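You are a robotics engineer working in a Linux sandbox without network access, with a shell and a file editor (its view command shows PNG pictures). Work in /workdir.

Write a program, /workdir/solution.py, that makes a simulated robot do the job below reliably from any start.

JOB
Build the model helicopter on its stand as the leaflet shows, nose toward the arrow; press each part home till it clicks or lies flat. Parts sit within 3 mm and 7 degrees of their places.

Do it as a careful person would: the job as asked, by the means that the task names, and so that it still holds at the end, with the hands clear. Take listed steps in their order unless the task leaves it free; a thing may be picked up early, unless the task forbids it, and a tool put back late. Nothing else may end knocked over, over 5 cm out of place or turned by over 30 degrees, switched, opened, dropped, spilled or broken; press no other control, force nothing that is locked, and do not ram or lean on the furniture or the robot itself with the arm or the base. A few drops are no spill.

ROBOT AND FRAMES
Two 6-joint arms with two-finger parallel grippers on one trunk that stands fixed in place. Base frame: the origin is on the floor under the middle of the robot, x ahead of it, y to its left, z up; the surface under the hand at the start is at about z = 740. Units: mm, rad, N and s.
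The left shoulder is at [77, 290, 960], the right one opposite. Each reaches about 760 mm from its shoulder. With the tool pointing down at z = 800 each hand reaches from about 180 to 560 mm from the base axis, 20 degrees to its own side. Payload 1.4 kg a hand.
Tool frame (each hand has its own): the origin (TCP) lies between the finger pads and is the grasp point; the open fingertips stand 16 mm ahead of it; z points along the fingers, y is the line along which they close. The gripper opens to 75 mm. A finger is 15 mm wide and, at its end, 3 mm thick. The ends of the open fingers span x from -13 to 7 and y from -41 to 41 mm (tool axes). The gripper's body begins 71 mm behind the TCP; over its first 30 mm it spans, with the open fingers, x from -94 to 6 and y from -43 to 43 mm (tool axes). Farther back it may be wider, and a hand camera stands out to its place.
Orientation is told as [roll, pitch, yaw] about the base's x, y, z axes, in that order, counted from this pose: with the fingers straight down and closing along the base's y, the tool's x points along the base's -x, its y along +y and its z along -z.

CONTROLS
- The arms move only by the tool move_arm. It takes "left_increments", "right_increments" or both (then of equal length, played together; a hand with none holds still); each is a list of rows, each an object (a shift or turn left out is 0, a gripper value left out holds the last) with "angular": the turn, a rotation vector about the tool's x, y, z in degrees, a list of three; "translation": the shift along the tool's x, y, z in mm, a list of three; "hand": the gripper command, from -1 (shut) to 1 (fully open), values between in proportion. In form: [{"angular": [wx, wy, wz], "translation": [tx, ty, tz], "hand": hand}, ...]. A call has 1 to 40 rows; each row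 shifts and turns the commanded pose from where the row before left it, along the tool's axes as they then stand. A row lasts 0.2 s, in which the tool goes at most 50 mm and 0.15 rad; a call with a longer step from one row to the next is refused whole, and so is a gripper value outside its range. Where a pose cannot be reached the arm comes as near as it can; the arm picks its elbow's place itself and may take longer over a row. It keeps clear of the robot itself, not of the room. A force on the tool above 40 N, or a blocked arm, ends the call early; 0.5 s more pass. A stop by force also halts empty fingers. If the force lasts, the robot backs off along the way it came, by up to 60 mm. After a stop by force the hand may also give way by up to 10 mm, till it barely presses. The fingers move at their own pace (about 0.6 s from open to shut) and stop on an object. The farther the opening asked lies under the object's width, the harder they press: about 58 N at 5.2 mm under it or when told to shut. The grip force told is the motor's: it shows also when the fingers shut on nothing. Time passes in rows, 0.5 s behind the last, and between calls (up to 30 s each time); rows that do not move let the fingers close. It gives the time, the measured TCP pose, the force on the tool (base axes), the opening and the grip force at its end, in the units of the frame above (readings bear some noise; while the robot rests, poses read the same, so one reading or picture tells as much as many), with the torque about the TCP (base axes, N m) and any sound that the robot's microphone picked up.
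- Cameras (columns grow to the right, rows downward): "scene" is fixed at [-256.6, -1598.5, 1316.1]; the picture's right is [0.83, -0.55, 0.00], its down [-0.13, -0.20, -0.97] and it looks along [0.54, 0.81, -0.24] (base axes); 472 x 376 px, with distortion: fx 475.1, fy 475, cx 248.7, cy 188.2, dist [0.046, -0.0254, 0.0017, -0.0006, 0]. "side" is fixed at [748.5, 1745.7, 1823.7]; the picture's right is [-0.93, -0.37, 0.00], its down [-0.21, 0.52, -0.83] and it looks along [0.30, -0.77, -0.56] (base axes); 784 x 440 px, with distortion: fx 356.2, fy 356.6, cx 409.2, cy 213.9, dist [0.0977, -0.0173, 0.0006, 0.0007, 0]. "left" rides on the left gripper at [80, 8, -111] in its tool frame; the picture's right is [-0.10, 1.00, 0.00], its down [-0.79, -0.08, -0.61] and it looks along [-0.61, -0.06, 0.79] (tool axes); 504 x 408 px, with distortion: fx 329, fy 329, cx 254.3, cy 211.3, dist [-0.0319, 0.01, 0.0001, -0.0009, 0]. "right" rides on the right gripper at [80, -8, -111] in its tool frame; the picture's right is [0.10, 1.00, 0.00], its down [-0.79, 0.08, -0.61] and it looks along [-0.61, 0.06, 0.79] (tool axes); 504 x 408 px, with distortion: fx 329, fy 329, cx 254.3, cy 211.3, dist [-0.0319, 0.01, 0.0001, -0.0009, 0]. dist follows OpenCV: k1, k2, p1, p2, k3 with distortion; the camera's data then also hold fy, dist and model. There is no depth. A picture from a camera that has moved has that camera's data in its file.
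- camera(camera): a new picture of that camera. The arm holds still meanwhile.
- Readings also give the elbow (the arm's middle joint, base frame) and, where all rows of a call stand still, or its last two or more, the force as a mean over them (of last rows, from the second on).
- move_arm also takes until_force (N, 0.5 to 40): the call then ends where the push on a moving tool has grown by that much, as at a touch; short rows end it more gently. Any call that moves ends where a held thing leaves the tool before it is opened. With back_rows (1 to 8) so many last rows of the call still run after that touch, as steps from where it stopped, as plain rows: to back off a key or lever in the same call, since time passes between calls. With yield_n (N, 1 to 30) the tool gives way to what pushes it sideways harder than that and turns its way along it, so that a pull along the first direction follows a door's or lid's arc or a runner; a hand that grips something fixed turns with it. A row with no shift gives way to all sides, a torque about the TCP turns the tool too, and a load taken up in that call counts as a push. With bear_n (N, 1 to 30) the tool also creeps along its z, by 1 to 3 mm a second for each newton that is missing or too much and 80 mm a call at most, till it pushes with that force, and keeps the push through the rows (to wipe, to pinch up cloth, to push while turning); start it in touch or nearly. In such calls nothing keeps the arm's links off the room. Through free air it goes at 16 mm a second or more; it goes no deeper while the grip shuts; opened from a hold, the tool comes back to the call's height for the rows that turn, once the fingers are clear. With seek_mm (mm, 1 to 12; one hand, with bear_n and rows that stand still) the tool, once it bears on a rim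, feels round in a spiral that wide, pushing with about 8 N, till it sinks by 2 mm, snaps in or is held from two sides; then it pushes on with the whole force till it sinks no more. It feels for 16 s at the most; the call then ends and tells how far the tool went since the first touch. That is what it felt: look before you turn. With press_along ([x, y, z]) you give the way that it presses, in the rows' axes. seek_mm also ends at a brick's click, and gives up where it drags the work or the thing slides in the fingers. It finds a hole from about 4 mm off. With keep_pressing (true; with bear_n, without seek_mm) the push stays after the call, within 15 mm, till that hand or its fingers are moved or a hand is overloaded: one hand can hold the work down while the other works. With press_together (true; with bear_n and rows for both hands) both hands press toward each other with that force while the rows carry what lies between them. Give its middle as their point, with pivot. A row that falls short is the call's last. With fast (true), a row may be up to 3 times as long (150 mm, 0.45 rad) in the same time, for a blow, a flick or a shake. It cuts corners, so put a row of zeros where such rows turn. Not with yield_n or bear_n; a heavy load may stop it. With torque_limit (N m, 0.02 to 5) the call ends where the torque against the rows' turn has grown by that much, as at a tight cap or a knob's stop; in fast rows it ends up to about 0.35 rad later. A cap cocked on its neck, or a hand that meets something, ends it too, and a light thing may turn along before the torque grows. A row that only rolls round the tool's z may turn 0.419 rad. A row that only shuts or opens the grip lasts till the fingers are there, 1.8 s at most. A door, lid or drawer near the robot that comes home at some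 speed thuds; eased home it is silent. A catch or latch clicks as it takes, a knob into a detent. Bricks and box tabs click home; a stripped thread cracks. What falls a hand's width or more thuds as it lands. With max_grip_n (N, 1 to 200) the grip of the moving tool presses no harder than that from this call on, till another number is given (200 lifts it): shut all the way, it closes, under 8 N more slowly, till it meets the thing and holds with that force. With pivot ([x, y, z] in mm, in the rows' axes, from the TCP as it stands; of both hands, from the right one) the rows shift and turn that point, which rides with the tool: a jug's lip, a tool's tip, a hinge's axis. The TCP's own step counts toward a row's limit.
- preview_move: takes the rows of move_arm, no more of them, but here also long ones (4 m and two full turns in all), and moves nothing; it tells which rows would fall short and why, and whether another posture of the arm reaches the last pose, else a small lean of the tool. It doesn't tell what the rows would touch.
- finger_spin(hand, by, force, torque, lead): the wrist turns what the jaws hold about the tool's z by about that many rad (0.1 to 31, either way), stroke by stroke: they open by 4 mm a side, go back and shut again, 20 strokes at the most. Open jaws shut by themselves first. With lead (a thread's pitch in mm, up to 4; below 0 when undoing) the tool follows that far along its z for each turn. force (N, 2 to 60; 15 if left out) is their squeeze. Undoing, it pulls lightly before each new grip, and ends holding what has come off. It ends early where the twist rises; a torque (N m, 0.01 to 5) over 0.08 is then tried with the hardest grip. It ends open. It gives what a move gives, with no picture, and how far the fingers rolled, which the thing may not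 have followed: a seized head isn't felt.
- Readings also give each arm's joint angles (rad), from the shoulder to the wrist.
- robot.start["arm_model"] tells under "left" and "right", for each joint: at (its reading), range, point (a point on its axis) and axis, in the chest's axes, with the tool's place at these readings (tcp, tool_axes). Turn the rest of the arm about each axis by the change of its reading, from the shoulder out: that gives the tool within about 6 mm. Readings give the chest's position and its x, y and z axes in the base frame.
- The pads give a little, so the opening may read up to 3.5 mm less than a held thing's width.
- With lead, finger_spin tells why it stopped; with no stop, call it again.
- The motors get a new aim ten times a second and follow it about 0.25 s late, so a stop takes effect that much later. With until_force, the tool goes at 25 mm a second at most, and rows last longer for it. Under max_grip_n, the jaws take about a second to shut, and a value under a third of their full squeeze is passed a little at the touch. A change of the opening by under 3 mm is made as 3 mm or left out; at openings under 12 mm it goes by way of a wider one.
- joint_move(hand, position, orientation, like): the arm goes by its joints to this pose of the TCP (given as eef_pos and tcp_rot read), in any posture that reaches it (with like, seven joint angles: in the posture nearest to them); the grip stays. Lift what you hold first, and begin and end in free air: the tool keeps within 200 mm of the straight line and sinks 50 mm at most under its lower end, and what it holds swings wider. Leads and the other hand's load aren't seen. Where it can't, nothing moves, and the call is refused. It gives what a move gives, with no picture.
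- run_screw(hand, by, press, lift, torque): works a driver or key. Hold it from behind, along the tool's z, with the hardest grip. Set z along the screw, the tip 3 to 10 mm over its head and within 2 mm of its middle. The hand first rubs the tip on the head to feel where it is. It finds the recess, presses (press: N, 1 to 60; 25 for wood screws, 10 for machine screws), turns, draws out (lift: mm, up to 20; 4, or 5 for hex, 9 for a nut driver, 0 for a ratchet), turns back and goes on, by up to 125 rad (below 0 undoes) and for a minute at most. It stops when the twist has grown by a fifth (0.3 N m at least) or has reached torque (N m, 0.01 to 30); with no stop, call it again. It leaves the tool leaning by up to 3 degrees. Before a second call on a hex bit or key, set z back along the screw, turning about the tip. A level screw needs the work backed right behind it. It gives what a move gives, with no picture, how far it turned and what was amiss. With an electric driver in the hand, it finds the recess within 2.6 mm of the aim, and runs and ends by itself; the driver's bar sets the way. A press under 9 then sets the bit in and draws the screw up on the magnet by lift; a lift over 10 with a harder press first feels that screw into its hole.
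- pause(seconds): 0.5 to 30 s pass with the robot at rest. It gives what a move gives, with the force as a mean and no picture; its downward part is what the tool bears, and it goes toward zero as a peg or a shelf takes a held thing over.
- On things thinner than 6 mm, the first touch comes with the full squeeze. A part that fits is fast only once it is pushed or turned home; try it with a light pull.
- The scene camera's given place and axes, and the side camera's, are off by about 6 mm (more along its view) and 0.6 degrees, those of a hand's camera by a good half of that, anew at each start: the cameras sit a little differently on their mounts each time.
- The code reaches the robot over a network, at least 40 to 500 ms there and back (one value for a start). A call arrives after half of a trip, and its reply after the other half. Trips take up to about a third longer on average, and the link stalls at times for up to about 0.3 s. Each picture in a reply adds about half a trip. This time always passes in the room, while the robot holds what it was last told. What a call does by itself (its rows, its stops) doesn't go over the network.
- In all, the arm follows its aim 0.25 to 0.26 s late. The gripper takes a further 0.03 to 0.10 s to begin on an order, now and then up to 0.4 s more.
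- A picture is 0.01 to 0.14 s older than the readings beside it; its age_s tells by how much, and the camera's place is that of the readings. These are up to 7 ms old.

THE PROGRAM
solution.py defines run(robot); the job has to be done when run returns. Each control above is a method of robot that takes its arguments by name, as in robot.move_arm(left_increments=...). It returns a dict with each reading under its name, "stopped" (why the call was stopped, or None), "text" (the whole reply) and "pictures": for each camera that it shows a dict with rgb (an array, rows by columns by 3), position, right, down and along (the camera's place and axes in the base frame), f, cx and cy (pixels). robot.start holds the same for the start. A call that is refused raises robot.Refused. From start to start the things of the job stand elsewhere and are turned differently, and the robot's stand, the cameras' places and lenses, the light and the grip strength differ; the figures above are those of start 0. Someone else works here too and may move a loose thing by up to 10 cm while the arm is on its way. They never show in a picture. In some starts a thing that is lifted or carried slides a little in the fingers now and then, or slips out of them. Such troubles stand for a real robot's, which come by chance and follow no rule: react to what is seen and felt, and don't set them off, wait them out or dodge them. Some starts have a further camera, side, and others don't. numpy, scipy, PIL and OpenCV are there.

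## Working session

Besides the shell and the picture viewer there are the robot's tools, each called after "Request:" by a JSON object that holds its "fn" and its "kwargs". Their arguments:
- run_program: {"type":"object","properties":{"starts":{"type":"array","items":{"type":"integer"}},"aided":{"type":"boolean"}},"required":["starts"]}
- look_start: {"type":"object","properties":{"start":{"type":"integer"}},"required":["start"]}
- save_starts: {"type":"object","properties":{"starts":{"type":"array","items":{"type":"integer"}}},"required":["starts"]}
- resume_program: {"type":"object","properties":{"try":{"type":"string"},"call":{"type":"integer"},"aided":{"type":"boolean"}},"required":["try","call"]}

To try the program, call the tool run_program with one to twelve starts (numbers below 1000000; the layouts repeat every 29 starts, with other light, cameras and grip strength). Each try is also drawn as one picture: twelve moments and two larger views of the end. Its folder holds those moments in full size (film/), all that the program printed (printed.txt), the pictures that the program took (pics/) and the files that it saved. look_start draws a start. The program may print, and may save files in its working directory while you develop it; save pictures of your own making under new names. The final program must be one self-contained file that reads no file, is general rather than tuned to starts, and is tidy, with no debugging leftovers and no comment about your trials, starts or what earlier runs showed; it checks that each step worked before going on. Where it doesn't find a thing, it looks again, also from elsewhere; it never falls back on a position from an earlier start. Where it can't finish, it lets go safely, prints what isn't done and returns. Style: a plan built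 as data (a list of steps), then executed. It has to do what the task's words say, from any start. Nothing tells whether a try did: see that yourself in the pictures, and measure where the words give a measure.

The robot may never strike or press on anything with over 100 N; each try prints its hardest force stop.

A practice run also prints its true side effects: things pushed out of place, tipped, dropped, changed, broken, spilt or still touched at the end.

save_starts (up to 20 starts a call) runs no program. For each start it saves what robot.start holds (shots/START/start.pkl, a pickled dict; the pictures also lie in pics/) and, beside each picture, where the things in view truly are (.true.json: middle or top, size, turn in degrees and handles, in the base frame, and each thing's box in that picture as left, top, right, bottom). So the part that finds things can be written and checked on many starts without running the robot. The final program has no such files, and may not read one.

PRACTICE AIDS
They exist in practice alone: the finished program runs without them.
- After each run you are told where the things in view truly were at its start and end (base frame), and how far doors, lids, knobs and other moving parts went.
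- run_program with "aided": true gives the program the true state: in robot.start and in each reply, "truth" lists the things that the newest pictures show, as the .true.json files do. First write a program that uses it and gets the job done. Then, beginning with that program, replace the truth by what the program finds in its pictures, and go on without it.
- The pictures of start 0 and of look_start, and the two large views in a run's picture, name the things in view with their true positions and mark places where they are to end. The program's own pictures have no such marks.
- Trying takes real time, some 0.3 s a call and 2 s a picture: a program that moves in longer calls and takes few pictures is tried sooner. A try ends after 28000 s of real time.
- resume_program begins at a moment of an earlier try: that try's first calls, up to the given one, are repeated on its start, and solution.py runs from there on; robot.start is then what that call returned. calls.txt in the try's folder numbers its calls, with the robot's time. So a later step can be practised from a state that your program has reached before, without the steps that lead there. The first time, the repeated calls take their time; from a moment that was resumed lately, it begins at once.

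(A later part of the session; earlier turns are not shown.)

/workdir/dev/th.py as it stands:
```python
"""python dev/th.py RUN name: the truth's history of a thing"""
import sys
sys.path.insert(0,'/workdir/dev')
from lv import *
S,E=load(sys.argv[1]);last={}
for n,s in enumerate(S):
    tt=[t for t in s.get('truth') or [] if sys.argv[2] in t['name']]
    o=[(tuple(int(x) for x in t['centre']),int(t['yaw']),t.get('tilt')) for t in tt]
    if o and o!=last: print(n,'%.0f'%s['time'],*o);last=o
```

Request:
{"fn": "run_program", "kwargs": {"starts": [41,56,51,52,28,1,11,29,34,31], "aided": true}}

```text
start 41: the program ran to its end; ended at 2481 s after 1117 calls; force stops 0; side effects: mh block was pushed out of place; picture: runs/034_start41/film.png
truly, at the start (base frame, mm): building stand middle [525.0, 140.0, 749.0], turned -90.0 degrees; flight battery middle [587.0, 557.0, 749.0], turned -29.0 degrees; swashplate middle [412.0, 213.0, 746.0], turned -156.0 degrees; lower rotor middle [677.0, 275.0, 747.0], turned -90.0 degrees; rotor spacer middle [443.0, -3.0, 749.0], turned 132.0 degrees; upper rotor middle [706.0, -52.0, 747.0], turned -89.0 degrees; landing gear middle [418.0, 451.0, 757.0], turned 10.0 degrees; helicopter frame middle [604.0, 362.0, 758.0], turned -80.0 degrees; motor middle [459.0, -95.0, 749.0], turned -78.0 degrees; motor middle [511.0, -270.0, 749.0], turned 17.0 degrees; main shaft middle [393.0, 79.0, 756.0], turned -2.0 degrees; receiver middle [419.0, -191.0, 749.0], turned -68.0 degrees; tail boom middle [550.0, -119.0, 765.0], turned -83.0 degrees; canopy middle [458.0, 342.0, 761.0], turned -92.0 degrees; flybar middle [620.0, 40.0, 749.0], turned -105.0 degrees; dust cover middle [315.0, -600.0, 779.0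], turned -90.0 degrees
truly, at the end (base frame, mm): building stand middle [524.0, 140.0, 749.0], turned -89.0 degrees; flight battery middle [525.0, 214.0, 797.0], turned -91.0 degrees; swashplate middle [524.0, 141.0, 838.0], turned -172.0 degrees; lower rotor middle [525.0, 141.0, 851.0], turned -30.0 degrees; rotor spacer middle [524.0, 141.0, 867.0], turned 128.0 degrees; upper rotor middle [524.0, 140.0, 883.0], turned -116.0 degrees; landing gear middle [524.0, 140.0, 769.0], turned -89.0 degrees; helicopter frame middle [524.0, 145.0, 798.0], turned -90.0 degrees; motor middle [524.0, 169.0, 806.0], turned -84.0 degrees; motor middle [524.0, 111.0, 806.0], turned 106.0 degrees; main shaft middle [524.0, 140.0, 846.0], turned 75.0 degrees; receiver middle [524.0, 80.0, 797.0], turned 89.0 degrees; tail boom middle [524.0, -5.0, 813.0], turned -90.0 degrees; canopy middle [525.0, 232.0, 810.0], turned -90.0 degrees; flybar middle [524.0, 140.0, 900.0], turned 89.0 degrees; dust cover middle [315.0, -600.0, 779.0], turned -90.0 degrees
The helicopter is built.
334 MB, cpu 587, time 2481, calls 1117, pictures 232

start 56: the program ran to its end; ended at 2700 s after 1535 calls; force stops 0; side effects: none; picture: runs/034_start56/film.png
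truly, at the start (base frame, mm): building stand middle [396.0, -79.0, 749.0], turned -180.0 degrees; flight battery middle [546.0, 75.0, 749.0], turned -11.0 degrees; swashplate middle [486.0, -325.0, 746.0], turned -85.0 degrees; lower rotor middle [677.0, -25.0, 747.0], turned -90.0 degrees; rotor spacer middle [549.0, -151.0, 749.0], turned 104.0 degrees; upper rotor middle [696.0, -346.0, 747.0], turned -93.0 degrees; landing gear middle [370.0, 83.0, 757.0], turned 174.0 degrees; helicopter frame middle [620.0, 37.0, 758.0], turned -87.0 degrees; motor middle [605.0, -338.0, 749.0], turned 129.0 degrees; motor middle [499.0, -441.0, 749.0], turned -80.0 degrees; main shaft middle [358.0, -269.0, 756.0], turned -54.0 degrees; receiver middle [443.0, -306.0, 749.0], turned 40.0 degrees; tail boom middle [501.0, -206.0, 757.0], turned -174.0 degrees; canopy middle [546.0, 320.0, 761.0], turned 127.0 degrees; flybar middle [609.0, -220.0, 749.0], turned -101.0 degrees; dust cover middle [315.0, -900.0, 779.0], turned -90.0 degrees
truly, at the end (base frame, mm): building stand middle [396.0, -78.0, 749.0], turned -180.0 degrees; flight battery middle [469.0, -77.0, 797.0], turned 0.0 degrees; swashplate middle [396.0, -79.0, 838.0], turned 38.0 degrees; lower rotor middle [396.0, -79.0, 851.0], turned -117.0 degrees; rotor spacer middle [396.0, -79.0, 867.0], turned -56.0 degrees; upper rotor middle [397.0, -79.0, 883.0], turned 48.0 degrees; landing gear middle [396.0, -78.0, 769.0], turned -180.0 degrees; helicopter frame middle [401.0, -78.0, 798.0], turned -180.0 degrees; motor middle [367.0, -79.0, 806.0], turned -153.0 degrees; motor middle [425.0, -78.0, 806.0], turned -91.0 degrees; main shaft middle [396.0, -78.0, 846.0], turned 162.0 degrees; receiver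 middle [336.0, -79.0, 797.0], turned 0.0 degrees; tail boom middle [251.0, -80.0, 813.0], turned -179.0 degrees; canopy middle [488.0, -78.0, 810.0], turned -179.0 degrees; flybar middle [396.0, -78.0, 900.0], turned -179.0 degrees
The helicopter is built.
258 MB, cpu 314, time 2700, calls 1535, pictures 270

start 51: the program ran to its end; ended at 2048 s after 1017 calls; force stops 1, the hardest at 40 N; side effects: none; picture: runs/034_start51/film.png
truly, at the start (base frame, mm): building stand middle [395.0, 27.0, 749.0], turned 8.0 degrees; flight battery middle [637.0, 401.0, 749.0], turned -162.0 degrees; swashplate middle [638.0, -348.0, 746.0], turned -111.0 degrees; lower rotor middle [676.0, 129.0, 747.0], turned -94.0 degrees; rotor spacer middle [463.0, -97.0, 749.0], turned -85.0 degrees; upper rotor middle [678.0, -216.0, 747.0], turned 179.0 degrees; landing gear middle [413.0, 190.0, 757.0], turned -172.0 degrees; helicopter frame middle [608.0, 207.0, 758.0], turned -90.0 degrees; motor middle [341.0, -228.0, 749.0], turned -1.0 degrees; motor middle [432.0, -291.0, 749.0], turned 176.0 degrees; main shaft middle [513.0, -322.0, 756.0], turned -138.0 degrees; receiver middle [421.0, -225.0, 749.0], turned -109.0 degrees; tail boom middle [419.0, -145.0, 757.0], turned 1.0 degrees; canopy middle [517.0, 363.0, 761.0], turned 176.0 degrees; flybar middle [575.0, -86.0, 749.0], turned 135.0 degrees; shaft block middle [622.0, -280.0, 755.0], turned -90.0 degrees
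truly, at the end (base frame, mm): building stand middle [394.0, 28.0, 749.0], turned 7.0 degrees; flight battery middle [305.0, 109.0, 749.0], turned -153.0 degrees; swashplate middle [394.0, 28.0, 838.0], turned -66.0 degrees; lower rotor middle [395.0, 28.0, 851.0], turned 66.0 degrees; rotor spacer middle [395.0, 28.0, 867.0], turned -93.0 degrees; upper rotor middle [394.0, 28.0, 883.0], turned 160.0 degrees; landing gear middle [394.0, 28.0, 769.0], turned -173.0 degrees; helicopter frame middle [389.0, 28.0, 798.0], turned 6.0 degrees; motor middle [423.0, 31.0, 806.0], turned -54.0 degrees; motor middle [365.0, 25.0, 806.0], turned -64.0 degrees; main shaft middle [394.0, 28.0, 846.0], turned -74.0 degrees; receiver middle [454.0, 34.0, 797.0], turned -174.0 degrees; tail boom middle [539.0, 42.0, 813.0], turned 5.0 degrees; canopy middle [303.0, 19.0, 810.0], turned 6.0 degrees; flybar middle [394.0, 28.0, 900.0], turned 5.0 degrees; dust cover middle [315.0, -750.0, 779.0], turned -90.0 degrees
The helicopter is built.
242 MB, cpu 150, time 2048, calls 1017, pictures 174

start 52: the program ran to its end; ended at 2827 s after 886 calls; force stops 0; side effects: none; picture: runs/034_start52/film.png
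truly, at the start (base frame, mm): building stand middle [475.0, -10.0, 749.0], turned -90.0 degrees; flight battery middle [351.0, 182.0, 749.0], turned -22.0 degrees; swashplate middle [266.0, -30.0, 746.0], turned 20.0 degrees; lower rotor middle [627.0, 125.0, 747.0], turned -90.0 degrees; rotor spacer middle [374.0, -128.0, 749.0], turned -127.0 degrees; upper rotor middle [655.0, -203.0, 747.0], turned -81.0 degrees; landing gear middle [458.0, 184.0, 757.0], turned -69.0 degrees; helicopter frame middle [574.0, 178.0, 758.0], turned -90.0 degrees; motor middle [479.0, -311.0, 749.0], turned 130.0 degrees; motor middle [370.0, 79.0, 749.0], turned -82.0 degrees; main shaft middle [200.0, -306.0, 756.0], turned 158.0 degrees; receiver middle [419.0, -229.0, 749.0], turned -174.0 degrees; tail boom middle [509.0, -155.0, 760.0], turned -96.0 degrees; canopy middle [405.0, 305.0, 761.0], turned 8.0 degrees; flybar middle [584.0, -102.0, 749.0], turned -95.0 degrees; dust cover middle [265.0, -750.0, 779.0], turned -90.0 degrees
truly, at the end (base frame, mm): building stand middle [475.0, -10.0, 749.0], turned -90.0 degrees; flight battery middle [474.0, 64.0, 798.0], turned -90.0 degrees; swashplate middle [266.0, -30.0, 746.0], turned 20.0 degrees; lower rotor middle [627.0, 125.0, 747.0], turned -90.0 degrees; rotor spacer middle [374.0, -128.0, 749.0], turned -127.0 degrees; upper rotor middle [655.0, -203.0, 747.0], turned -81.0 degrees; landing gear middle [475.0, -10.0, 769.0], turned -89.0 degrees; helicopter frame middle [475.0, -5.0, 798.0], turned -90.0 degrees; motor middle [475.0, 19.0, 806.0], turned 149.0 degrees; motor middle [475.0, -39.0, 806.0], turned -59.0 degrees; main shaft middle [475.0, -10.0, 846.0], turned -180.0 degrees; receiver middle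 [475.0, -70.0, 797.0], turned -91.0 degrees; tail boom middle [509.0, -155.0, 760.0], turned -96.0 degrees; canopy middle [475.0, 82.0, 810.0], turned -90.0 degrees; flybar middle [584.0, -102.0, 749.0], turned -95.0 degrees; dust cover middle [265.0, -750.0, 779.0], turned -90.0 degrees
Stopped: the tail boom is nowhere to be seen
Not done: fit the tail boom; fit the swashplate; fit the lower rotor; fit the spacer; fit the upper rotor; fit the flybar
331 MB, cpu 661, time 2827, calls 886, pictures 286

start 28: the program ran to its end; ended at 1726 s after 924 calls; force stops 0; side effects: none; picture: runs/034_start28/film.png
truly, at the start (base frame, mm): building stand middle [541.0, 156.0, 749.0], turned -90.0 degrees; flight battery middle [495.0, 504.0, 749.0], turned 149.0 degrees; swashplate middle [437.0, -39.0, 746.0], turned -67.0 degrees; lower rotor middle [674.0, 259.0, 747.0], turned -91.0 degrees; rotor spacer middle [483.0, 21.0, 749.0], turned -87.0 degrees; upper rotor middle [710.0, -64.0, 747.0], turned -105.0 degrees; landing gear middle [353.0, 257.0, 757.0], turned -60.0 degrees; helicopter frame middle [408.0, 400.0, 758.0], turned -164.0 degrees; motor middle [418.0, 120.0, 749.0], turned -25.0 degrees; motor middle [518.0, -114.0, 749.0], turned 147.0 degrees; main shaft middle [517.0, -192.0, 756.0], turned 120.0 degrees; receiver middle [532.0, -66.0, 749.0], turned -92.0 degrees; tail boom middle [317.0, 68.0, 757.0], turned 132.0 degrees; canopy middle [598.0, 572.0, 761.0], turned 125.0 degrees; flybar middle [628.0, 92.0, 749.0], turned -87.0 degrees; dust cover middle [315.0, -600.0, 779.0], turned -90.0 degrees
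truly, at the end (base frame, mm): building stand middle [541.0, 156.0, 749.0], turned -90.0 degrees; flight battery middle [543.0, 230.0, 797.0], turned -91.0 degrees; swashplate middle [541.0, 156.0, 838.0], turned -69.0 degrees; lower rotor middle [541.0, 156.0, 851.0], turned -31.0 degrees; rotor spacer middle [541.0, 156.0, 867.0], turned -77.0 degrees; upper rotor middle [710.0, -64.0, 747.0], turned -105.0 degrees; landing gear middle [541.0, 156.0, 769.0], turned 89.0 degrees; helicopter frame middle [541.0, 161.0, 798.0], turned -91.0 degrees; motor middle [540.0, 127.0, 806.0], turned -151.0 degrees; motor middle [541.0, 185.0, 806.0], turned 102.0 degrees; main shaft middle [541.0, 156.0, 846.0], turned 45.0 degrees; receiver middle [539.0, 96.0, 797.0], turned 89.0 degrees; tail boom middle [537.0, 10.0, 813.0], turned -91.0 degrees; canopy middle [543.0, 247.0, 810.0], turned -90.0 degrees; flybar middle [318.0, -130.0, 749.0], turned -150.0 degrees; dust cover middle [315.0, -600.0, 779.0], turned -90.0 degrees
Stopped: no way was found to bring the upper rotor to its place
Not done: fit the upper rotor; fit the flybar
382 MB, cpu 205, time 1726, calls 924, pictures 185

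start 1: the program ran to its end; ended at 1848 s after 1120 calls; force stops 0; side effects: none; picture: runs/034_start1/film.png
truly, at the start (base frame, mm): building stand middle [487.0, 53.0, 749.0], turned 87.0 degrees; flight battery middle [570.0, 496.0, 749.0], turned 40.0 degrees; swashplate middle [575.0, -311.0, 746.0], turned -176.0 degrees; lower rotor middle [627.0, 225.0, 747.0], turned -90.0 degrees; upper rotor middle [643.0, -89.0, 747.0], turned -89.0 degrees; landing gear middle [443.0, 284.0, 757.0], turned -59.0 degrees; helicopter frame middle [560.0, 332.0, 758.0], turned -94.0 degrees; motor middle [435.0, -106.0, 749.0], turned -14.0 degrees; motor middle [421.0, -220.0, 749.0], turned 170.0 degrees; main shaft middle [496.0, -149.0, 756.0], turned -132.0 degrees; receiver middle [508.0, -240.0, 749.0], turned 19.0 degrees; tail boom middle [343.0, 124.0, 757.0], turned 119.0 degrees; canopy middle [378.0, 434.0, 761.0], turned 25.0 degrees; flybar middle [586.0, 103.0, 749.0], turned -91.0 degrees; dust cover middle [265.0, -650.0, 779.0], turned -90.0 degrees; new comb middle [426.0, -655.0, 756.0], turned -90.0 degrees
truly, at the end (base frame, mm): building stand middle [487.0, 53.0, 749.0], turned 87.0 degrees; swashplate middle [487.0, 53.0, 838.0], turned -115.0 degrees; lower rotor middle [487.0, 53.0, 851.0], turned -33.0 degrees; upper rotor middle [487.0, 53.0, 883.0], turned -119.0 degrees; landing gear middle [487.0, 53.0, 769.0], turned -93.0 degrees; helicopter frame middle [486.0, 48.0, 798.0], turned 87.0 degrees; motor middle [488.0, 82.0, 806.0], turned 102.0 degrees; motor middle [485.0, 24.0, 806.0], turned -78.0 degrees; main shaft middle [487.0, 53.0, 846.0], turned -63.0 degrees; receiver middle [489.0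, 113.0, 797.0], turned 88.0 degrees; tail boom middle [493.0, 198.0, 813.0], turned 87.0 degrees; canopy middle [482.0, -39.0, 810.0], turned 87.0 degrees; flybar middle [487.0, 53.0, 900.0], turned 88.0 degrees; dust cover middle [265.0, -650.0, 779.0], turned -90.0 degrees; new comb middle [426.0, -655.0, 756.0], turned -90.0 degrees; comb rest middle [425.0, -655.0, 746.0], turned -90.0 degrees
The helicopter is built.
234 MB, cpu 164, time 1848, calls 1120, pictures 211

start 11: the program ran to its end; ended at 2278 s after 982 calls; force stops 0; side effects: none; picture: runs/034_start11/film.png
truly, at the start (base frame, mm): building stand middle [336.0, -1.0, 749.0], turned 162.0 degrees; flight battery middle [274.0, 200.0, 749.0], turned -106.0 degrees; swashplate middle [297.0, -209.0, 746.0], turned 68.0 degrees; lower rotor middle [618.0, 142.0, 747.0], turned -90.0 degrees; rotor spacer middle [549.0, -423.0, 749.0], turned 28.0 degrees; upper rotor middle [664.0, -141.0, 747.0], turned -77.0 degrees; landing gear middle [433.0, 211.0, 757.0], turned 48.0 degrees; helicopter frame middle [550.0, 203.0, 758.0], turned -84.0 degrees; motor middle [479.0, -136.0, 749.0], turned 38.0 degrees; motor middle [473.0, -338.0, 749.0], turned -92.0 degrees; main shaft middle [529.0, -184.0, 756.0], turned 86.0 degrees; receiver middle [295.0, -278.0, 749.0], turned 158.0 degrees; tail boom middle [505.0, -6.0, 757.0], turned 96.0 degrees; canopy middle [465.0, 416.0, 761.0], turned -33.0 degrees; flybar middle [571.0, -72.0, 749.0], turned -92.0 degrees; shaft block middle [572.0, -280.0, 755.0], turned -90.0 degrees
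truly, at the end (base frame, mm): building stand middle [336.0, -2.0, 749.0], turned 162.0 degrees; flight battery middle [405.0, -25.0, 797.0], turned 162.0 degrees; swashplate middle [297.0, -209.0, 746.0], turned 68.0 degrees; lower rotor middle [618.0, 142.0, 747.0], turned -90.0 degrees; rotor spacer middle [549.0, -423.0, 749.0], turned 28.0 degrees; upper rotor middle [664.0, -141.0, 747.0], turned -77.0 degrees; landing gear middle [336.0, -2.0, 769.0], turned -18.0 degrees; helicopter frame middle [340.0, -3.0, 798.0], turned 162.0 degrees; motor middle [308.0, 7.0, 806.0], turned 55.0 degrees; motor middle [363.0, -11.0, 806.0], turned -61.0 degrees; main shaft middle [336.0, -2.0, 846.0], turned -138.0 degrees; receiver middle [279.0, 17.0, 797.0], turned 162.0 degrees; tail boom middle [406.0, -341.0, 757.0], turned -87.0 degrees; canopy middle [423.0, -30.0, 810.0], turned 162.0 degrees; flybar middle [571.0, -72.0, 749.0], turned -92.0 degrees; dust cover middle [265.0, -750.0, 779.0], turned -90.0 degrees
Stopped: the tail boom would not go into its place
Not done: fit the tail boom; fit the swashplate; fit the lower rotor; fit the spacer; fit the upper rotor; fit the flybar
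462 MB, cpu 306, time 2278, calls 982, pictures 189

start 29: the program ran to its end; ended at 1538 s after 792 calls; force stops 0; side effects: none; picture: runs/034_start29/film.png
truly, at the start (base frame, mm): building stand middle [475.0, -10.0, 749.0], turned -90.0 degrees; flight battery middle [559.0, 420.0, 749.0], turned -98.0 degrees; swashplate middle [281.0, -204.0, 746.0], turned 137.0 degrees; lower rotor middle [628.0, 119.0, 747.0], turned -93.0 degrees; rotor spacer middle [568.0, 37.0, 749.0], turned -140.0 degrees; upper rotor middle [649.0, -174.0, 747.0], turned -93.0 degrees; landing gear middle [357.0, 197.0, 757.0], turned 132.0 degrees; helicopter frame middle [526.0, 211.0, 758.0], turned -80.0 degrees; motor middle [346.0, -267.0, 749.0], turned 82.0 degrees; motor middle [475.0, -350.0, 749.0], turned 86.0 degrees; main shaft middle [566.0, -383.0, 756.0], turned 164.0 degrees; receiver middle [551.0, -151.0, 749.0], turned 91.0 degrees; tail boom middle [410.0, -190.0, 757.0], turned 169.0 degrees; canopy middle [473.0, 423.0, 761.0], turned 73.0 degrees; flybar middle [346.0, -20.0, 749.0], turned 119.0 degrees; shaft block middle [572.0, -280.0, 755.0], turned -90.0 degrees
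truly, at the end (base frame, mm): building stand middle [475.0, -10.0, 749.0], turned -90.0 degrees; flight battery middle [473.0, 63.0, 798.0], turned -89.0 degrees; swashplate middle [475.0, -10.0, 838.0], turned -100.0 degrees; lower rotor middle [475.0, -10.0, 851.0], turned -28.0 degrees; rotor spacer middle [475.0, -10.0, 867.0], turned -28.0 degrees; upper rotor middle [475.0, -10.0, 883.0], turned -115.0 degrees; landing gear middle [475.0, -10.0, 769.0], turned 90.0 degrees; helicopter frame middle [475.0, -5.0, 798.0], turned -89.0 degrees; motor middle [474.0, 19.0, 806.0], turned 77.0 degrees; motor middle [476.0, -39.0, 806.0], turned -74.0 degrees; main shaft middle [475.0, -10.0, 846.0], turned -62.0 degrees; receiver middle [476.0, -70.0, 797.0], turned -89.0 degrees; tail boom middle [477.0, -155.0, 813.0], turned -89.0 degrees; canopy middle [473.0, 81.0, 810.0], turned -89.0 degrees; flybar middle [475.0, -10.0, 900.0], turned -90.0 degrees; dust cover middle [265.0, -750.0, 779.0], turned -90.0 degrees
The helicopter is built.
234 MB, cpu 115, time 1538, calls 792, pictures 139

start 34: the program ran to its end; ended at 2576 s after 1128 calls; force stops 0; side effects: none; picture: runs/034_start34/film.png
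truly, at the start (base frame, mm): building stand middle [512.0, -97.0, 749.0], turned 105.0 degrees; flight battery middle [659.0, 330.0, 749.0], turned -68.0 degrees; swashplate middle [627.0, -9.0, 746.0], turned -63.0 degrees; lower rotor middle [677.0, 75.0, 747.0], turned -90.0 degrees; rotor spacer middle [393.0, -183.0, 749.0], turned -115.0 degrees; upper rotor middle [717.0, -217.0, 747.0], turned -84.0 degrees; landing gear middle [368.0, 144.0, 757.0], turned -105.0 degrees; helicopter frame middle [566.0, 188.0, 758.0], turned -76.0 degrees; motor middle [621.0, -111.0, 749.0], turned -63.0 degrees; motor middle [509.0, -264.0, 749.0], turned -87.0 degrees; main shaft middle [301.0, -251.0, 756.0], turned -131.0 degrees; receiver middle [626.0, -253.0, 749.0], turned -2.0 degrees; tail boom middle [529.0, -378.0, 765.0], turned -58.0 degrees; canopy middle [408.0, 286.0, 761.0], turned -43.0 degrees; flybar middle [365.0, -75.0, 749.0], turned 111.0 degrees; shaft block middle [622.0, -330.0, 755.0], turned -90.0 degrees
truly, at the end (base frame, mm): building stand middle [511.0, -97.0, 749.0], turned 104.0 degrees; flight battery middle [529.0, -168.0, 797.0], turned -76.0 degrees; swashplate middle [511.0, -97.0, 838.0], turned -98.0 degrees; lower rotor middle [511.0, -97.0, 851.0], turned 163.0 degrees; rotor spacer middle [511.0, -97.0, 867.0], turned -116.0 degrees; upper rotor middle [446.0, -317.0, 747.0], turned -122.0 degrees; landing gear middle [511.0, -97.0, 769.0], turned -76.0 degrees; helicopter frame middle [512.0, -102.0, 798.0], turned 104.0 degrees; motor middle [504.0, -69.0, 806.0], turned 64.0 degrees; motor middle [518.0, -126.0, 806.0], turned -91.0 degrees; main shaft middle [511.0, -97.0, 846.0], turned -15.0 degrees; receiver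 middle [497.0, -39.0, 797.0], turned 104.0 degrees; tail boom middle [476.0, 44.0, 813.0], turned 104.0 degrees; canopy middle [533.0, -186.0, 810.0], turned 104.0 degrees; flybar middle [365.0, -75.0, 749.0], turned 111.0 degrees; dust cover middle [315.0, -800.0, 779.0], turned -90.0 degrees
Stopped: no way was found to bring the upper rotor to its place
Not done: fit the upper rotor; fit the flybar
298 MB, cpu 431, time 2576, calls 1128, pictures 262

start 31: the program ran to its end; ended at 1963 s after 838 calls; force stops 0; side effects: none; picture: runs/034_start31/film.png
truly, at the start (base frame, mm): building stand middle [385.0, 79.0, 749.0], turned 47.0 degrees; flight battery middle [394.0, 509.0, 749.0], turned -70.0 degrees; swashplate middle [280.0, -193.0, 746.0], turned 14.0 degrees; lower rotor middle [627.0, 175.0, 747.0], turned -90.0 degrees; upper rotor middle [644.0, -117.0, 747.0], turned -92.0 degrees; landing gear middle [314.0, 279.0, 757.0], turned -175.0 degrees; helicopter frame middle [549.0, 238.0, 758.0], turned -100.0 degrees; motor middle [458.0, -68.0, 749.0], turned -64.0 degrees; motor middle [588.0, -37.0, 749.0], turned 139.0 degrees; main shaft middle [533.0, -238.0, 756.0], turned -3.0 degrees; receiver middle [314.0, -302.0, 749.0], turned 97.0 degrees; tail boom middle [569.0, -326.0, 757.0], turned -26.0 degrees; canopy middle [569.0, 514.0, 761.0], turned 110.0 degrees; flybar middle [391.0, -136.0, 749.0], turned -5.0 degrees; shaft block middle [572.0, -230.0, 755.0], turned -90.0 degrees
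truly, at the end (base frame, mm): building stand middle [385.0, 79.0, 749.0], turned 47.0 degrees; flight battery middle [335.0, 26.0, 797.0], turned -133.0 degrees; swashplate middle [385.0, 79.0, 838.0], turned 146.0 degrees; lower rotor middle [384.0, 79.0, 851.0], turned -72.0 degrees; rotor spacer middle [385.0, 79.0, 867.0], turned -107.0 degrees; upper rotor middle [384.0, 79.0, 883.0], turned 21.0 degrees; landing gear middle [385.0, 79.0, 769.0], turned 47.0 degrees; helicopter frame middle [381.0, 75.0, 798.0], turned 47.0 degrees; motor middle [404.0, 100.0, 806.0], turned -58.0 degrees; motor middle [365.0, 58.0, 806.0], turned -116.0 degrees; main shaft middle [385.0, 79.0, 846.0], turned 62.0 degrees; receiver middle [426.0, 123.0, 797.0], turned -134.0 degrees; tail boom middle [483.0, 186.0, 813.0], turned 48.0 degrees; canopy middle [322.0, 12.0, 810.0], turned 47.0 degrees; flybar middle [385.0, 79.0, 900.0], turned 47.0 degrees; dust cover middle [265.0, -700.0, 779.0], turned -90.0 degrees
The helicopter is built.
320 MB, cpu 212, time 1963, calls 838, pictures 143
```

```bash
cd /workdir; python dev/sm.py 034_start51 | cut -c1-400; python dev/th.py 034_start51 battery
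```

```text
##### 034_start51
155/64 flybar r-29w15 r-29w15 r+14w15 r+14w15: q0.76
219/79 flybar r-29w15 r+14w15 r+14w15:
245/94 landing gear l+0w29 l+0w29: q0.73
278/108 landing gear l+0w29: |9 L1 s4 SNAP P13 h0.8 R[-0.4 0 -0.2 -0.3 0 0.8] q 0.74 0.83
310/128 frame l+19w13 l+19w13: q0.75
333/138 frame l+19w12: |7 L14
390/164 frame l+19w12: |7 L2 s2 SNAP P18 h0.2 {stand moved} R[0.5 -0.3 -0.3 -0.2 0.2 0] q 0.66 0.72
427/186 motor r+45w18 r-45w18: q0.79
459/199 motor r-44w17: |11 L6 s3 SNAP P13 h1.9 R[0.4 -0.3 0 0 0.7 -1.2] q 0.64 0.85
515/228 motor r-4w18 r-4w18 r+45w18 r-45w18: q0.75
542/242 motor r-4w17 r+45w18 r-45w18:
573/259 motor r+45w18 r-45w18: q0.69
605/273 motor r-45w17: |9 L1 s2 SNAP P18 h0.3 R[0 -0.5 0 0.1 0.5 -1.4] q 0.69 0.90
650/295 receiver r+14w21 r+14w21: q0.79
679/309 receiver r+14w21: |6 L1 s1 SNAP P13 h0.5 R[-0.8 0.5 -0.1 -1.6 -1.1 1.7] q 0.65 0.82
719/330 battery l+29w23 l+29w23 l+0w23 l+0w23: q0.89
751/343 battery l+29w23 l+0w23 l+0w23:
778/358 battery l+0w23 l+0w23: q0.9
801/371 battery l+0w23: |6 L10 s4 P32 h1.7 {stand moved} R[-0.3 0.3 -1 -1.2 0.6 1.2] q 0.63 0.96
865/405 main shaft r+50w5 r-54w5: q0.62
898/419 main shaft r-54w4: |24 L1 s3 SNAP P18 h1.9 R[0.3 -0.3 0 0.1 0.1 0.9] q 0.64 0.67
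945/442 canopy l-10w46 l-10w46: q0.57
978/456 canopy l-10w46 l-14w46 l-14w46:
1004/470 canopy l-14w46 l-14w46: q0.5
1024/483 canopy l-14w46: |11 s6 L2 s1 {> left hand OOR: row 6 (row 6: the arm would meet the robot's body; short by 5.0 mm and 0.} {> left hand OOR: row 1 (row 1: the arm would meet the robot's body; short by 5.0 mm and 0.} P35 h0.6
1080/516 canopy l-15w46 l-4w46 l-4w46: R[0 0 0 0 0 0] q 0.78 0.00 R[0 0 0 0 0 0] q 0.78 0.00 {stand moved} R[-0.5 -0.3 -0.1 -1.7 3.1 -4.1] q 0.68 0.93
1112/530 canopy l+10w46 l+10w46: q0.72
1137/547 canopy l+9w45: |10 s5 L14 {> stopped in row 4 (left hand): the force on the tool passed its limit at 40 N (the readin} P35 h0.5
1214/589 canopy l+9w45 l+10w46 l+10w46: R[0 0 0 0 0 0] q 0.66 0.00 R[0 0 0 0 0 0] q 0.66 0.00 R[-0.1 -0.6 -0.6 -0.9 0.5 1.9] q 0.62 0.73
1244/603 canopy l+10w46 l+10w46: q0.73
1269/619 canopy l+9w45: |12 s2 SNAP P18 h-0.1 R[0.8 -0.7 -0.8 0.9 2.5 0.5] q 0.63 0.81
1308/643 tail boom r+57/t44w5 r+52/t-45w5 l+10w15 l+10w15: q0.76
1344/657 tail boom r+52/t-44w4 l+10w15 l+10w15: {not there} {find tail boom 0.51 0.14 0.15 0.09 0.12 0.07 0.08 0.08 0.08 0.09 0.05 [360.2 252.1 748.8]}
1381/676 tail boom l-44/t34w5 l-57/t-55w5 l+10w15 l+10w15: q0.55
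1425/692 tail boom l-57/t-54w4 l+10w15 l+10w15: {not there} {find tail boom 0.67 0.66 0.19 0.19 0.28 0.11 0.10 0.07 0.11 0.09 [380.8 244.2 740]}
1456/706 tail boom l+10w15 l+10w15: q0.77
1485/719 tail boom l+10w15: |7 L6 s1 SNAP P18 h-1.1 R[0.2 0.5 -0.3 -1.9 0.3 2.2] q 0.62 0.68
1538/745 swashplate r+25w24 r+25w24: q0.94
1579/765 swashplate r+25w23: |61 s0 P8 h0.2 R[0.4 -0.3 0 0.4 0.7 -0.7] q 0.65 0.91
1642/804 lower rotor PUSH:l-29/t28@146 l+40w17 l+40w17 l-4w17 l-4w17: {pushed [-2.6 -0.7 -0.1] None} {find lower rotor 0.61 0.21 0.18 0.29 0.19 0.15 0.27 0.23 0.19 0.22 0.14 0.14 0.15 [634.6 1}
1687/821 lower rotor l+35w17 l+35w17 l-4w17 l-4w17: q0.86
1715/835 lower rotor l+35w16 l-4w17 l-4w17:
1741/850 lower rotor l-4w17 l-4w17: q0.74
1769/865 lower rotor l-4w16: |46 s2 P8 h1.4 R[-1.7 1.4 -0.5 -1 0 1.5] q 0.62 0.79
1826/901 spacer r+14w14 r+14w14: q0.59
1864/919 spacer r+14w13: |31 s1 P8 h0.4 R[0.7 -0.8 0 -0.5 0.2 0.3] q 0.66 0.80
1908/947 upper rotor r+35w17 r+35w17: q0.77
1933/960 upper rotor r+34w16: |17 s1 P8 h1.7 R[0.1 0.2 0.9 -1.1 -1.2 1.6] q 0.57 0.79
1970/981 flybar r+14w15 r+14w15: q0.69
2000/995 flybar r+14w14: |3 s3 SNAP P18 h1.4 R[1.4 -0.3 -0.5 -0.3 0.2 0.5] q 0.63 0.78
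0 9 ((637, 401, 749), -162, 0)
69 749 ((637, 400, 750), -162, 0)
70 761 ((357, 266, 798), -177, 1)
71 764 ((370, 248, 770), 180, 0)
72 778 ((372, 246, 749), 180, 0)
75 798 ((373, 246, 749), 180, 0)
76 805 ((304, 17, 844), -176, 3)
77 808 ((321, 20, 813), -173, 2)
78 865 ((322, 18, 797), -173, 0)
96 1089 ((305, 109, 749), -153, 180)
```

```bash
cd /workdir && awk '$1>=1020 && $1<=1115' runs/034_start51/log.txt | cut -c1-170 | grep -v "leg " ; python dev/lv.py 034_start51 list | sed -n 92,101p; python dev/lv.py 034_start51 94-99 bright c=3
```

```text
 1021 down [-0.6  0.  -0.4] None [-0.3 -0.4  0.8]
 1022 shut [-0.8 -0.8 -0.6] width 46.4 46.4 [ 0.  -0.6  1.2]
 1022 grip [-0.2 -0.1 -0.5  1.3 -0.3  0.3] q 0.5 186 [np.float64(0.5), np.float64(0.51)]
 1024 CHECK 483
 1024 == canopy l-14w46
 1032    held q 0.62 0.67 186 [ 0.1  0.4  0.2 -1.2 -0.   1.8]
 1032    model [-0.3 -0.1  0.1 -1.  -0.3  0.4] q 0.66 875
 1032    locate frame [-0.   0.2 -0.4 -1.   0.5  0.2] q 0.66 210
 1042 land [-0.  -0.  -0.2] [ 0.4 -0.8 11. ] h 11.16 F [ 0.4 -0.5  0.5]
 1047 low [-0.1 -0.3 -0.1] [ 1.  -1.3  5.4] h 6.26 F [-0.9  0.6  3.4]
 1049 slide [-0.1 -0.3 -0.4] [ 0.6 -0.7  4.5] h 6.33 F [-0.1 -0.8  7.2]
 1056 low [ 0.1 -0.5 -0.2] [-0.8 -0.2  0.5] h 1.37 F [-0.4 -0.2  3.3]
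 1056 slide [ 0.1 -0.5 -0.2] [-0.8 -0.2  0.5] h 1.37 F [-0.4 -0.2  3.3]
 1060 press 8 [ 0.2 -0.4 -0.5] [-2.6 -1.  -0.5] h 1.37 F [ 0.7 -0.8  7.6]
 1062 press 13 [ 0.3 -0.5 -0.4] [-2.7  0.5 -1.6] h 1.38 F [-0.3 -0.7 12. ]
 1064 press 18 [ 0.6 -0.7 -0.5] [-3.1  1.3 -3. ] h 1.44 F [-2.   0.6 17.8]
 1066    > left hand OOR: row 6 (row 6: the arm would meet the robot's body; short by 5.0 mm and 0.017 rad)
 1066 press 23 [ 0.9 -0.6 -0.6] [-4.7  3.  -4.7] h 0.69 F [-0.2  0.6 21.7]
 1067    > left hand OOR: row 1 (row 1: the arm would meet the robot's body; short by 5.0 mm and 0.017 rad)
 1067 press 28 [ 0.9 -0.6 -0.6] [-4.7  3.  -4.6] h 0.79 F [-0.5  1.  21.7]
 1068    > left hand OOR: row 1 (row 1: the arm would meet the robot's body; short by 5.0 mm and 0.017 rad)
 1068 press 32 [ 0.9 -0.6 -0.6] [-4.7  3.  -4.6] h 0.59 F [-0.3  0.2 20.9]
 1069    > left hand OOR: row 1 (row 1: the arm would meet the robot's body; short by 5.0 mm and 0.017 rad)
 1069 press 35 [ 0.9 -0.6 -0.6] [-4.7  3.  -4.6] h 0.69 F [-1.4  0.1 21.3]
 1074 relaxed [ 0.9 -0.6 -0.6] [-4.6  3.1 -4.6] h 0.59 F [-0.8  0.1 20.9]
 1080 CHECK 516
 1080 == canopy l-15w46 l-4w46 l-4w46
 1092    held q 0.5 0.5 171 [-0.4 -2.4  0.3 -0.6  0.1  2.6]
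 1100 set down [-0.   0.2 -2.5] None [-0.1 -0.1 -0.3]
 1104 CHECK 530
 1104    model [-0.  -0.  -0.4  0.  -0.6  0. ] q 0.78 37
 1104    locate battery [0. 0. 0. 0. 0. 0.] q 0.0 0
 1104 RESULT battery [-0. -0. -0.  0.  0.  0.] q 0.78 0.00
 1104    locate battery [0. 0. 0. 0. 0. 0.] q 0.0 0
 1104    locate battery [0. 0. 0. 0. 0. 0.] q 0.0 0
 1104 RESULT battery [-0. -0. -0.  0.  0.  0.] q 0.78 0.00
 1112    model [-0.1 -0.  -1.8 -1.8  0.1  0.1] q 0.68 1321
 1112 stand moved
 1112    locate battery [-0.5 -0.3 -0.1 -1.7  3.1 -4.1] q 0.93 31
 1112 RESULT battery [-0.5 -0.3 -0.1 -1.7  3.1 -4.1] q 0.68 0.93
 1112 == canopy l+10w46 l+10w46
91 1008 l measure:canopy:0.61
92 1010 l measure:canopy:0.62
93 1022 l grip:canopy:0.50
94 1029 l 
95 1032 l held:canopy:0.62 model:model_51:0.66 locate:frame:0.66
96 1089 l 
97 1092 l held:canopy:0.50
98 1104 l measure:canopy:0.52
99 1104 l model:model_51:0.78 locate:battery:0.00 locate:battery:0.00 locate:battery:0.00
100 1112 l model:model_51:0.68 locate:battery:0.93
```

View /workdir/v/a.png

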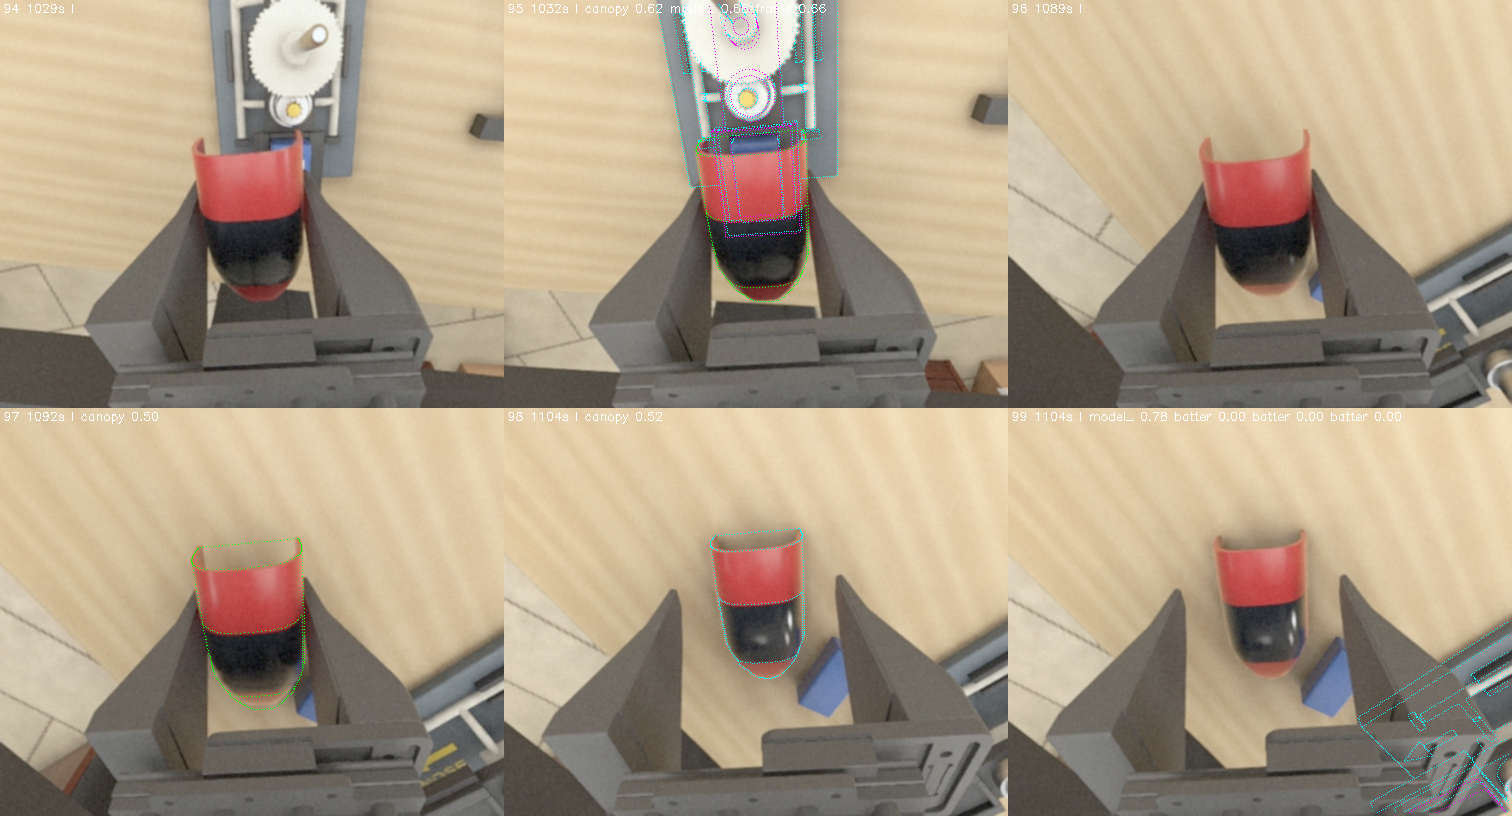

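```bash
cd /workdir && python dev/sm.py 034_start52 "main shaft" | cut -c1-330 | head -22; python dev/sm.py 034_start11 | cut -c1-330 | grep -n "tail" | head -50
```

```text
##### 034_start52
667/297 main shaft r+29/t-28w5 r+9w5 l+50w5 l-54w5: q0.54
707/311 main shaft r+10w5 l+50w5 l-54w5:
742/327 main shaft l+50w5 l-54w5: q0.67
783/342 main shaft l-54w5: |21 L1 s1 SNAP P18 h-0.8 R[0.2 -0.7 0 0.2 0.2 0.7] q 0.74 0.69
837/369 canopy l+14w46 l+14w46: q0.75
871/385 canopy l+14w46: |12 s7 L1 s3 SNAP P18 h1.3 R[-1.4 -0.3 -0.7 -0.1 -0.7 0.9] q 0.68 0.74
920/413 tail boom r+41/t-34w5 r+61/t55w5 r+10w15 r+10w15: {not there} {find tail boom 0.14 0.10 0.06 0.04 0.05 0.05 0.13 0.09 0.10 0.03 0.06 [547.7 -96 748.8]} {find tail boom 0.09 0.11 0.10 0.05 0.05 0.04 0.04 0.11 0.04 0.08 0.04 [549.1 -80.6 748.8]} {find tail boom 0.14 0.20 0.09 0.11 0.13 0.12 0.10 0.07 0.15 0.14 [516.5 -90.1
996/424 tail boom r+38/t-30w5 r+42/t35w5 r+10w15 r+10w15: {not there} {find tail boom 0.10 0.07 0.03 0.04 0.04 0.04 0.04 0.03 0.07 0.07 0.03 0.04 0.06 0.05 [547.} {find tail boom 0.10 0.06 0.04 0.04 0.04 0.04 0.06 0.08 0.03 0.06 0.06 0.05 [547.9 -82.5 74} {find tail boom 0.14 0.11 0.15 0.16 0.18 0.05 0.07 [511.3 -87.5 768.4]} {f
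1074/445 tail boom r+49/t-44w5 r+54/t45w5 r+10w15 r+10w15: {not there} {find tail boom 0.10 0.11 0.07 0.06 0.07 0.06 0.08 0.08 0.06 0.09 0.07 0.06 [552.5 -81.8 74} {find tail boom 0.06 0.11 0.07 0.06 0.04 0.08 0.08 0.04 0.06 0.06 [552.5 -82 748.8]} {find tail boom 0.12 0.05 0.12 0.10 0.15 0.10 0.10 [500.7 -88.2 746.8]} {find tai
2116/632 tail boom: {TROUBLE no way was found to bring the tail boom to its place} {search tail boom} {find tail boom 0.17 0.24 0.23 0.15 0.20 0.14 0.12 0.10 0.08 [519 -90 740]} {find tail boom 0.17 0.24 0.13 0.23 0.15 0.20 0.14 0.14 0.10 0.08 [519 -90 740]} {find tail boom 0.03 0.07 0.08 0.04 0.08 0.08 0.08 0.06 0.08 0.03 0.06 
5:312/121 tail boom l+39/t34w5 l+39/t34w5 l-44/t-44w5 l+45/t45w5 r+25w15 r+25w15: q0.7
6:362/134 tail boom l+39/t34w4 l-44/t-44w5 l+45/t45w5 r+25w15 r+25w15:
25:1142/481 tail boom l-44/t-44w5 l+45/t45w5 r+25w15 r+25w15: q0.71
26:1178/496 tail boom l+45/t44w4 r+25w15 r+25w15: {not there} {find tail boom 0.59 0.14 0.12 0.11 0.12 0.09 0.06 [366.3 -262.2 748.8]}
27:1217/515 tail boom r+46/t-44w5 r+45/t45w5 r+25w15 r+25w15: q0.62
28:1263/530 tail boom r+44/t44w4 r+25w15 r+25w15:
29:1293/545 tail boom r+25w15 r+25w15: q0.72
30:1320/558 tail boom r+24w15: SLID(0.35 0.74 101 [-0.2 12.2 1.5 -1.4 0 -1.2])
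31:1337/564 tail boom r+12w15: |13 L2 s6 {> right hand OOR: row 4 (row 4: the arm would meet the robot's body; short by 4.0 mm and 0} {> right hand OOR: row 1 (row 1: the arm would meet the robot's body; short by 4.0 mm and 0} {> right hand OOR: row 1 (row 1: the arm would meet the robot's body; short by 5.0 mm and 0} P35 h-4.1
32:1387/592 tail boom r+12w15: |3 s-2 P8 h-7.7
33:1423/610 tail boom r+17w15: |7 L4 {> right hand OOR: row 3 (row 3: the arm would meet the robot's body; short by 5.0 mm and 0} {> right hand OOR: row 1 (row 1: the arm would meet the robot's body; short by 5.0 mm and 0} {> right hand OOR: row 1 (row 1: the arm would meet the robot's body; short by 4.0 mm and 0} P35 h0.6
34:1477/638 tail boom r+14w15 r+25w15 r+25w15: {> right hand OOR: row 8 (row 8: joint 4 at its end (1 is at the shoulder); short by 4.0 mm} {wide None 0.73} {not there} {find tail boom 0.56 0.04 0.08 0.18 0.07 0.11 0.06 [367.7 -270.3 740]}
35:1511/654 tail boom r+19w15 r+19w15: q0.76
36:1534/664 tail boom r+20w15: |10 L1 s3 P8 h-8.1
37:1579/683 tail boom r+20w15: SLID(0.22 0.36 139 [-0.5 7.7 1.1 -0.9 0.1 1.7])
38:1587/688 tail boom r+12w15: |13 L4
39:1616/701 tail boom r+10w15: SLID(0.31 0.58 107 [0.1 14.7 -0.4 7.2 -0.1 0.9])
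40:1624/706 tail boom r-2w15 r+19w15 r+19w15:
41:1650/717 tail boom r+19w15 r+19w15: q0.76
42:1674/727 tail boom r+20w15: SLID(0.34 0.71 116 [0.3 14.1 1.1 -3.5 0 0.4])
43:1691/733 tail boom r+6w15 r+19w15 r+19w15: SLID(0.57 0.85 100 [-0.2 14.9 -0.2 -1.6 -0.1 -2])
44:1710/739 tail boom r-8w15 r+19w15 r+19w15:
45:1736/754 tail boom r+19w15 r+19w15: q0.71
46:1762/764 tail boom r+19w15: SLID(0.25 0.69 120 [0.1 14.3 2 -3.2 0.1 -0.2])
47:1778/770 tail boom r+5w15 r+19w15 r+19w15: SLID(0.57 0.85 102 [0.2 14.8 -0.6 -1.8 -0.1 -1.9])
48:1797/776 tail boom r-9w15 r+19w15 r+19w15:
49:1822/791 tail boom r+19w15 r+19w15: q0.7
50:1848/802 tail boom r+20w15: SLID(0.3 0.69 136 [0.2 12.8 1.6 -2.6 0.1 -0.7])
51:1868/809 tail boom r+7w15 r+19w15 r+19w15: {not there} {find tail boom 0.55 0.18 0.21 0.20 0.05 0.09 0.07 0.07 [361.6 -269 740]}
52:1902/825 tail boom r+25w15 r+25w15: q0.69
53:1932/838 tail boom r+24w15: SLID(0.25 0.62 139 [0.4 11.9 1.7 -2.2 0.1 -0.5])
54:1950/844 tail boom r+13w15: |21 L1
55:1968/853 tail boom r+13w15:
56:1975/857 tail boom r+0w15 r+25w15 r+25w15: SLID(0.3 0.5 111 [0.9 0.9 1.8 -0.9 0.2 -1.2])
57:1991/861 tail boom r+12w15 r+25w15 r+25w15: {wide None 0.7} {not there} {find tail boom 0.29 0.04 0.29 0.11 0.03 0.05 0.08 0.09 0.08 0.15 0.05 0.06 0.05 [366.2 -27}
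58:2016/875 tail boom r+19w15 r+19w15: q0.74
59:2044/887 tail boom r+20w15: SLID(0.35 0.64 137 [0 14.4 1.4 -3.3 0.1 -0.5])
60:2064/894 tail boom r+5w15 r+4w15 r+4w15: SLID(0.55 0.81 105 [0.1 15 -1 -3 0 0.2])
61:2080/899 tail boom r-9w15 r+4w15 r+4w15:
62:2105/913 tail boom r+4w15 r+4w15: q0.74
63:2135/924 tail boom r+5w15: {stand moved} |19 L1
64:2158/933 tail boom r+5w15: {stand moved} |16 L1 s9 {> right hand OOR: row 3 (row 3: the arm would meet the robot's body; short by 5.0 mm and 0} {> right hand OOR: row 1 (row 1: the arm would meet the robot's body; short by 4.0 mm and 0} {> right hand OOR: row 1 (row 1: the arm would meet the robot's body; short by 5.0 mm and 0} 
```

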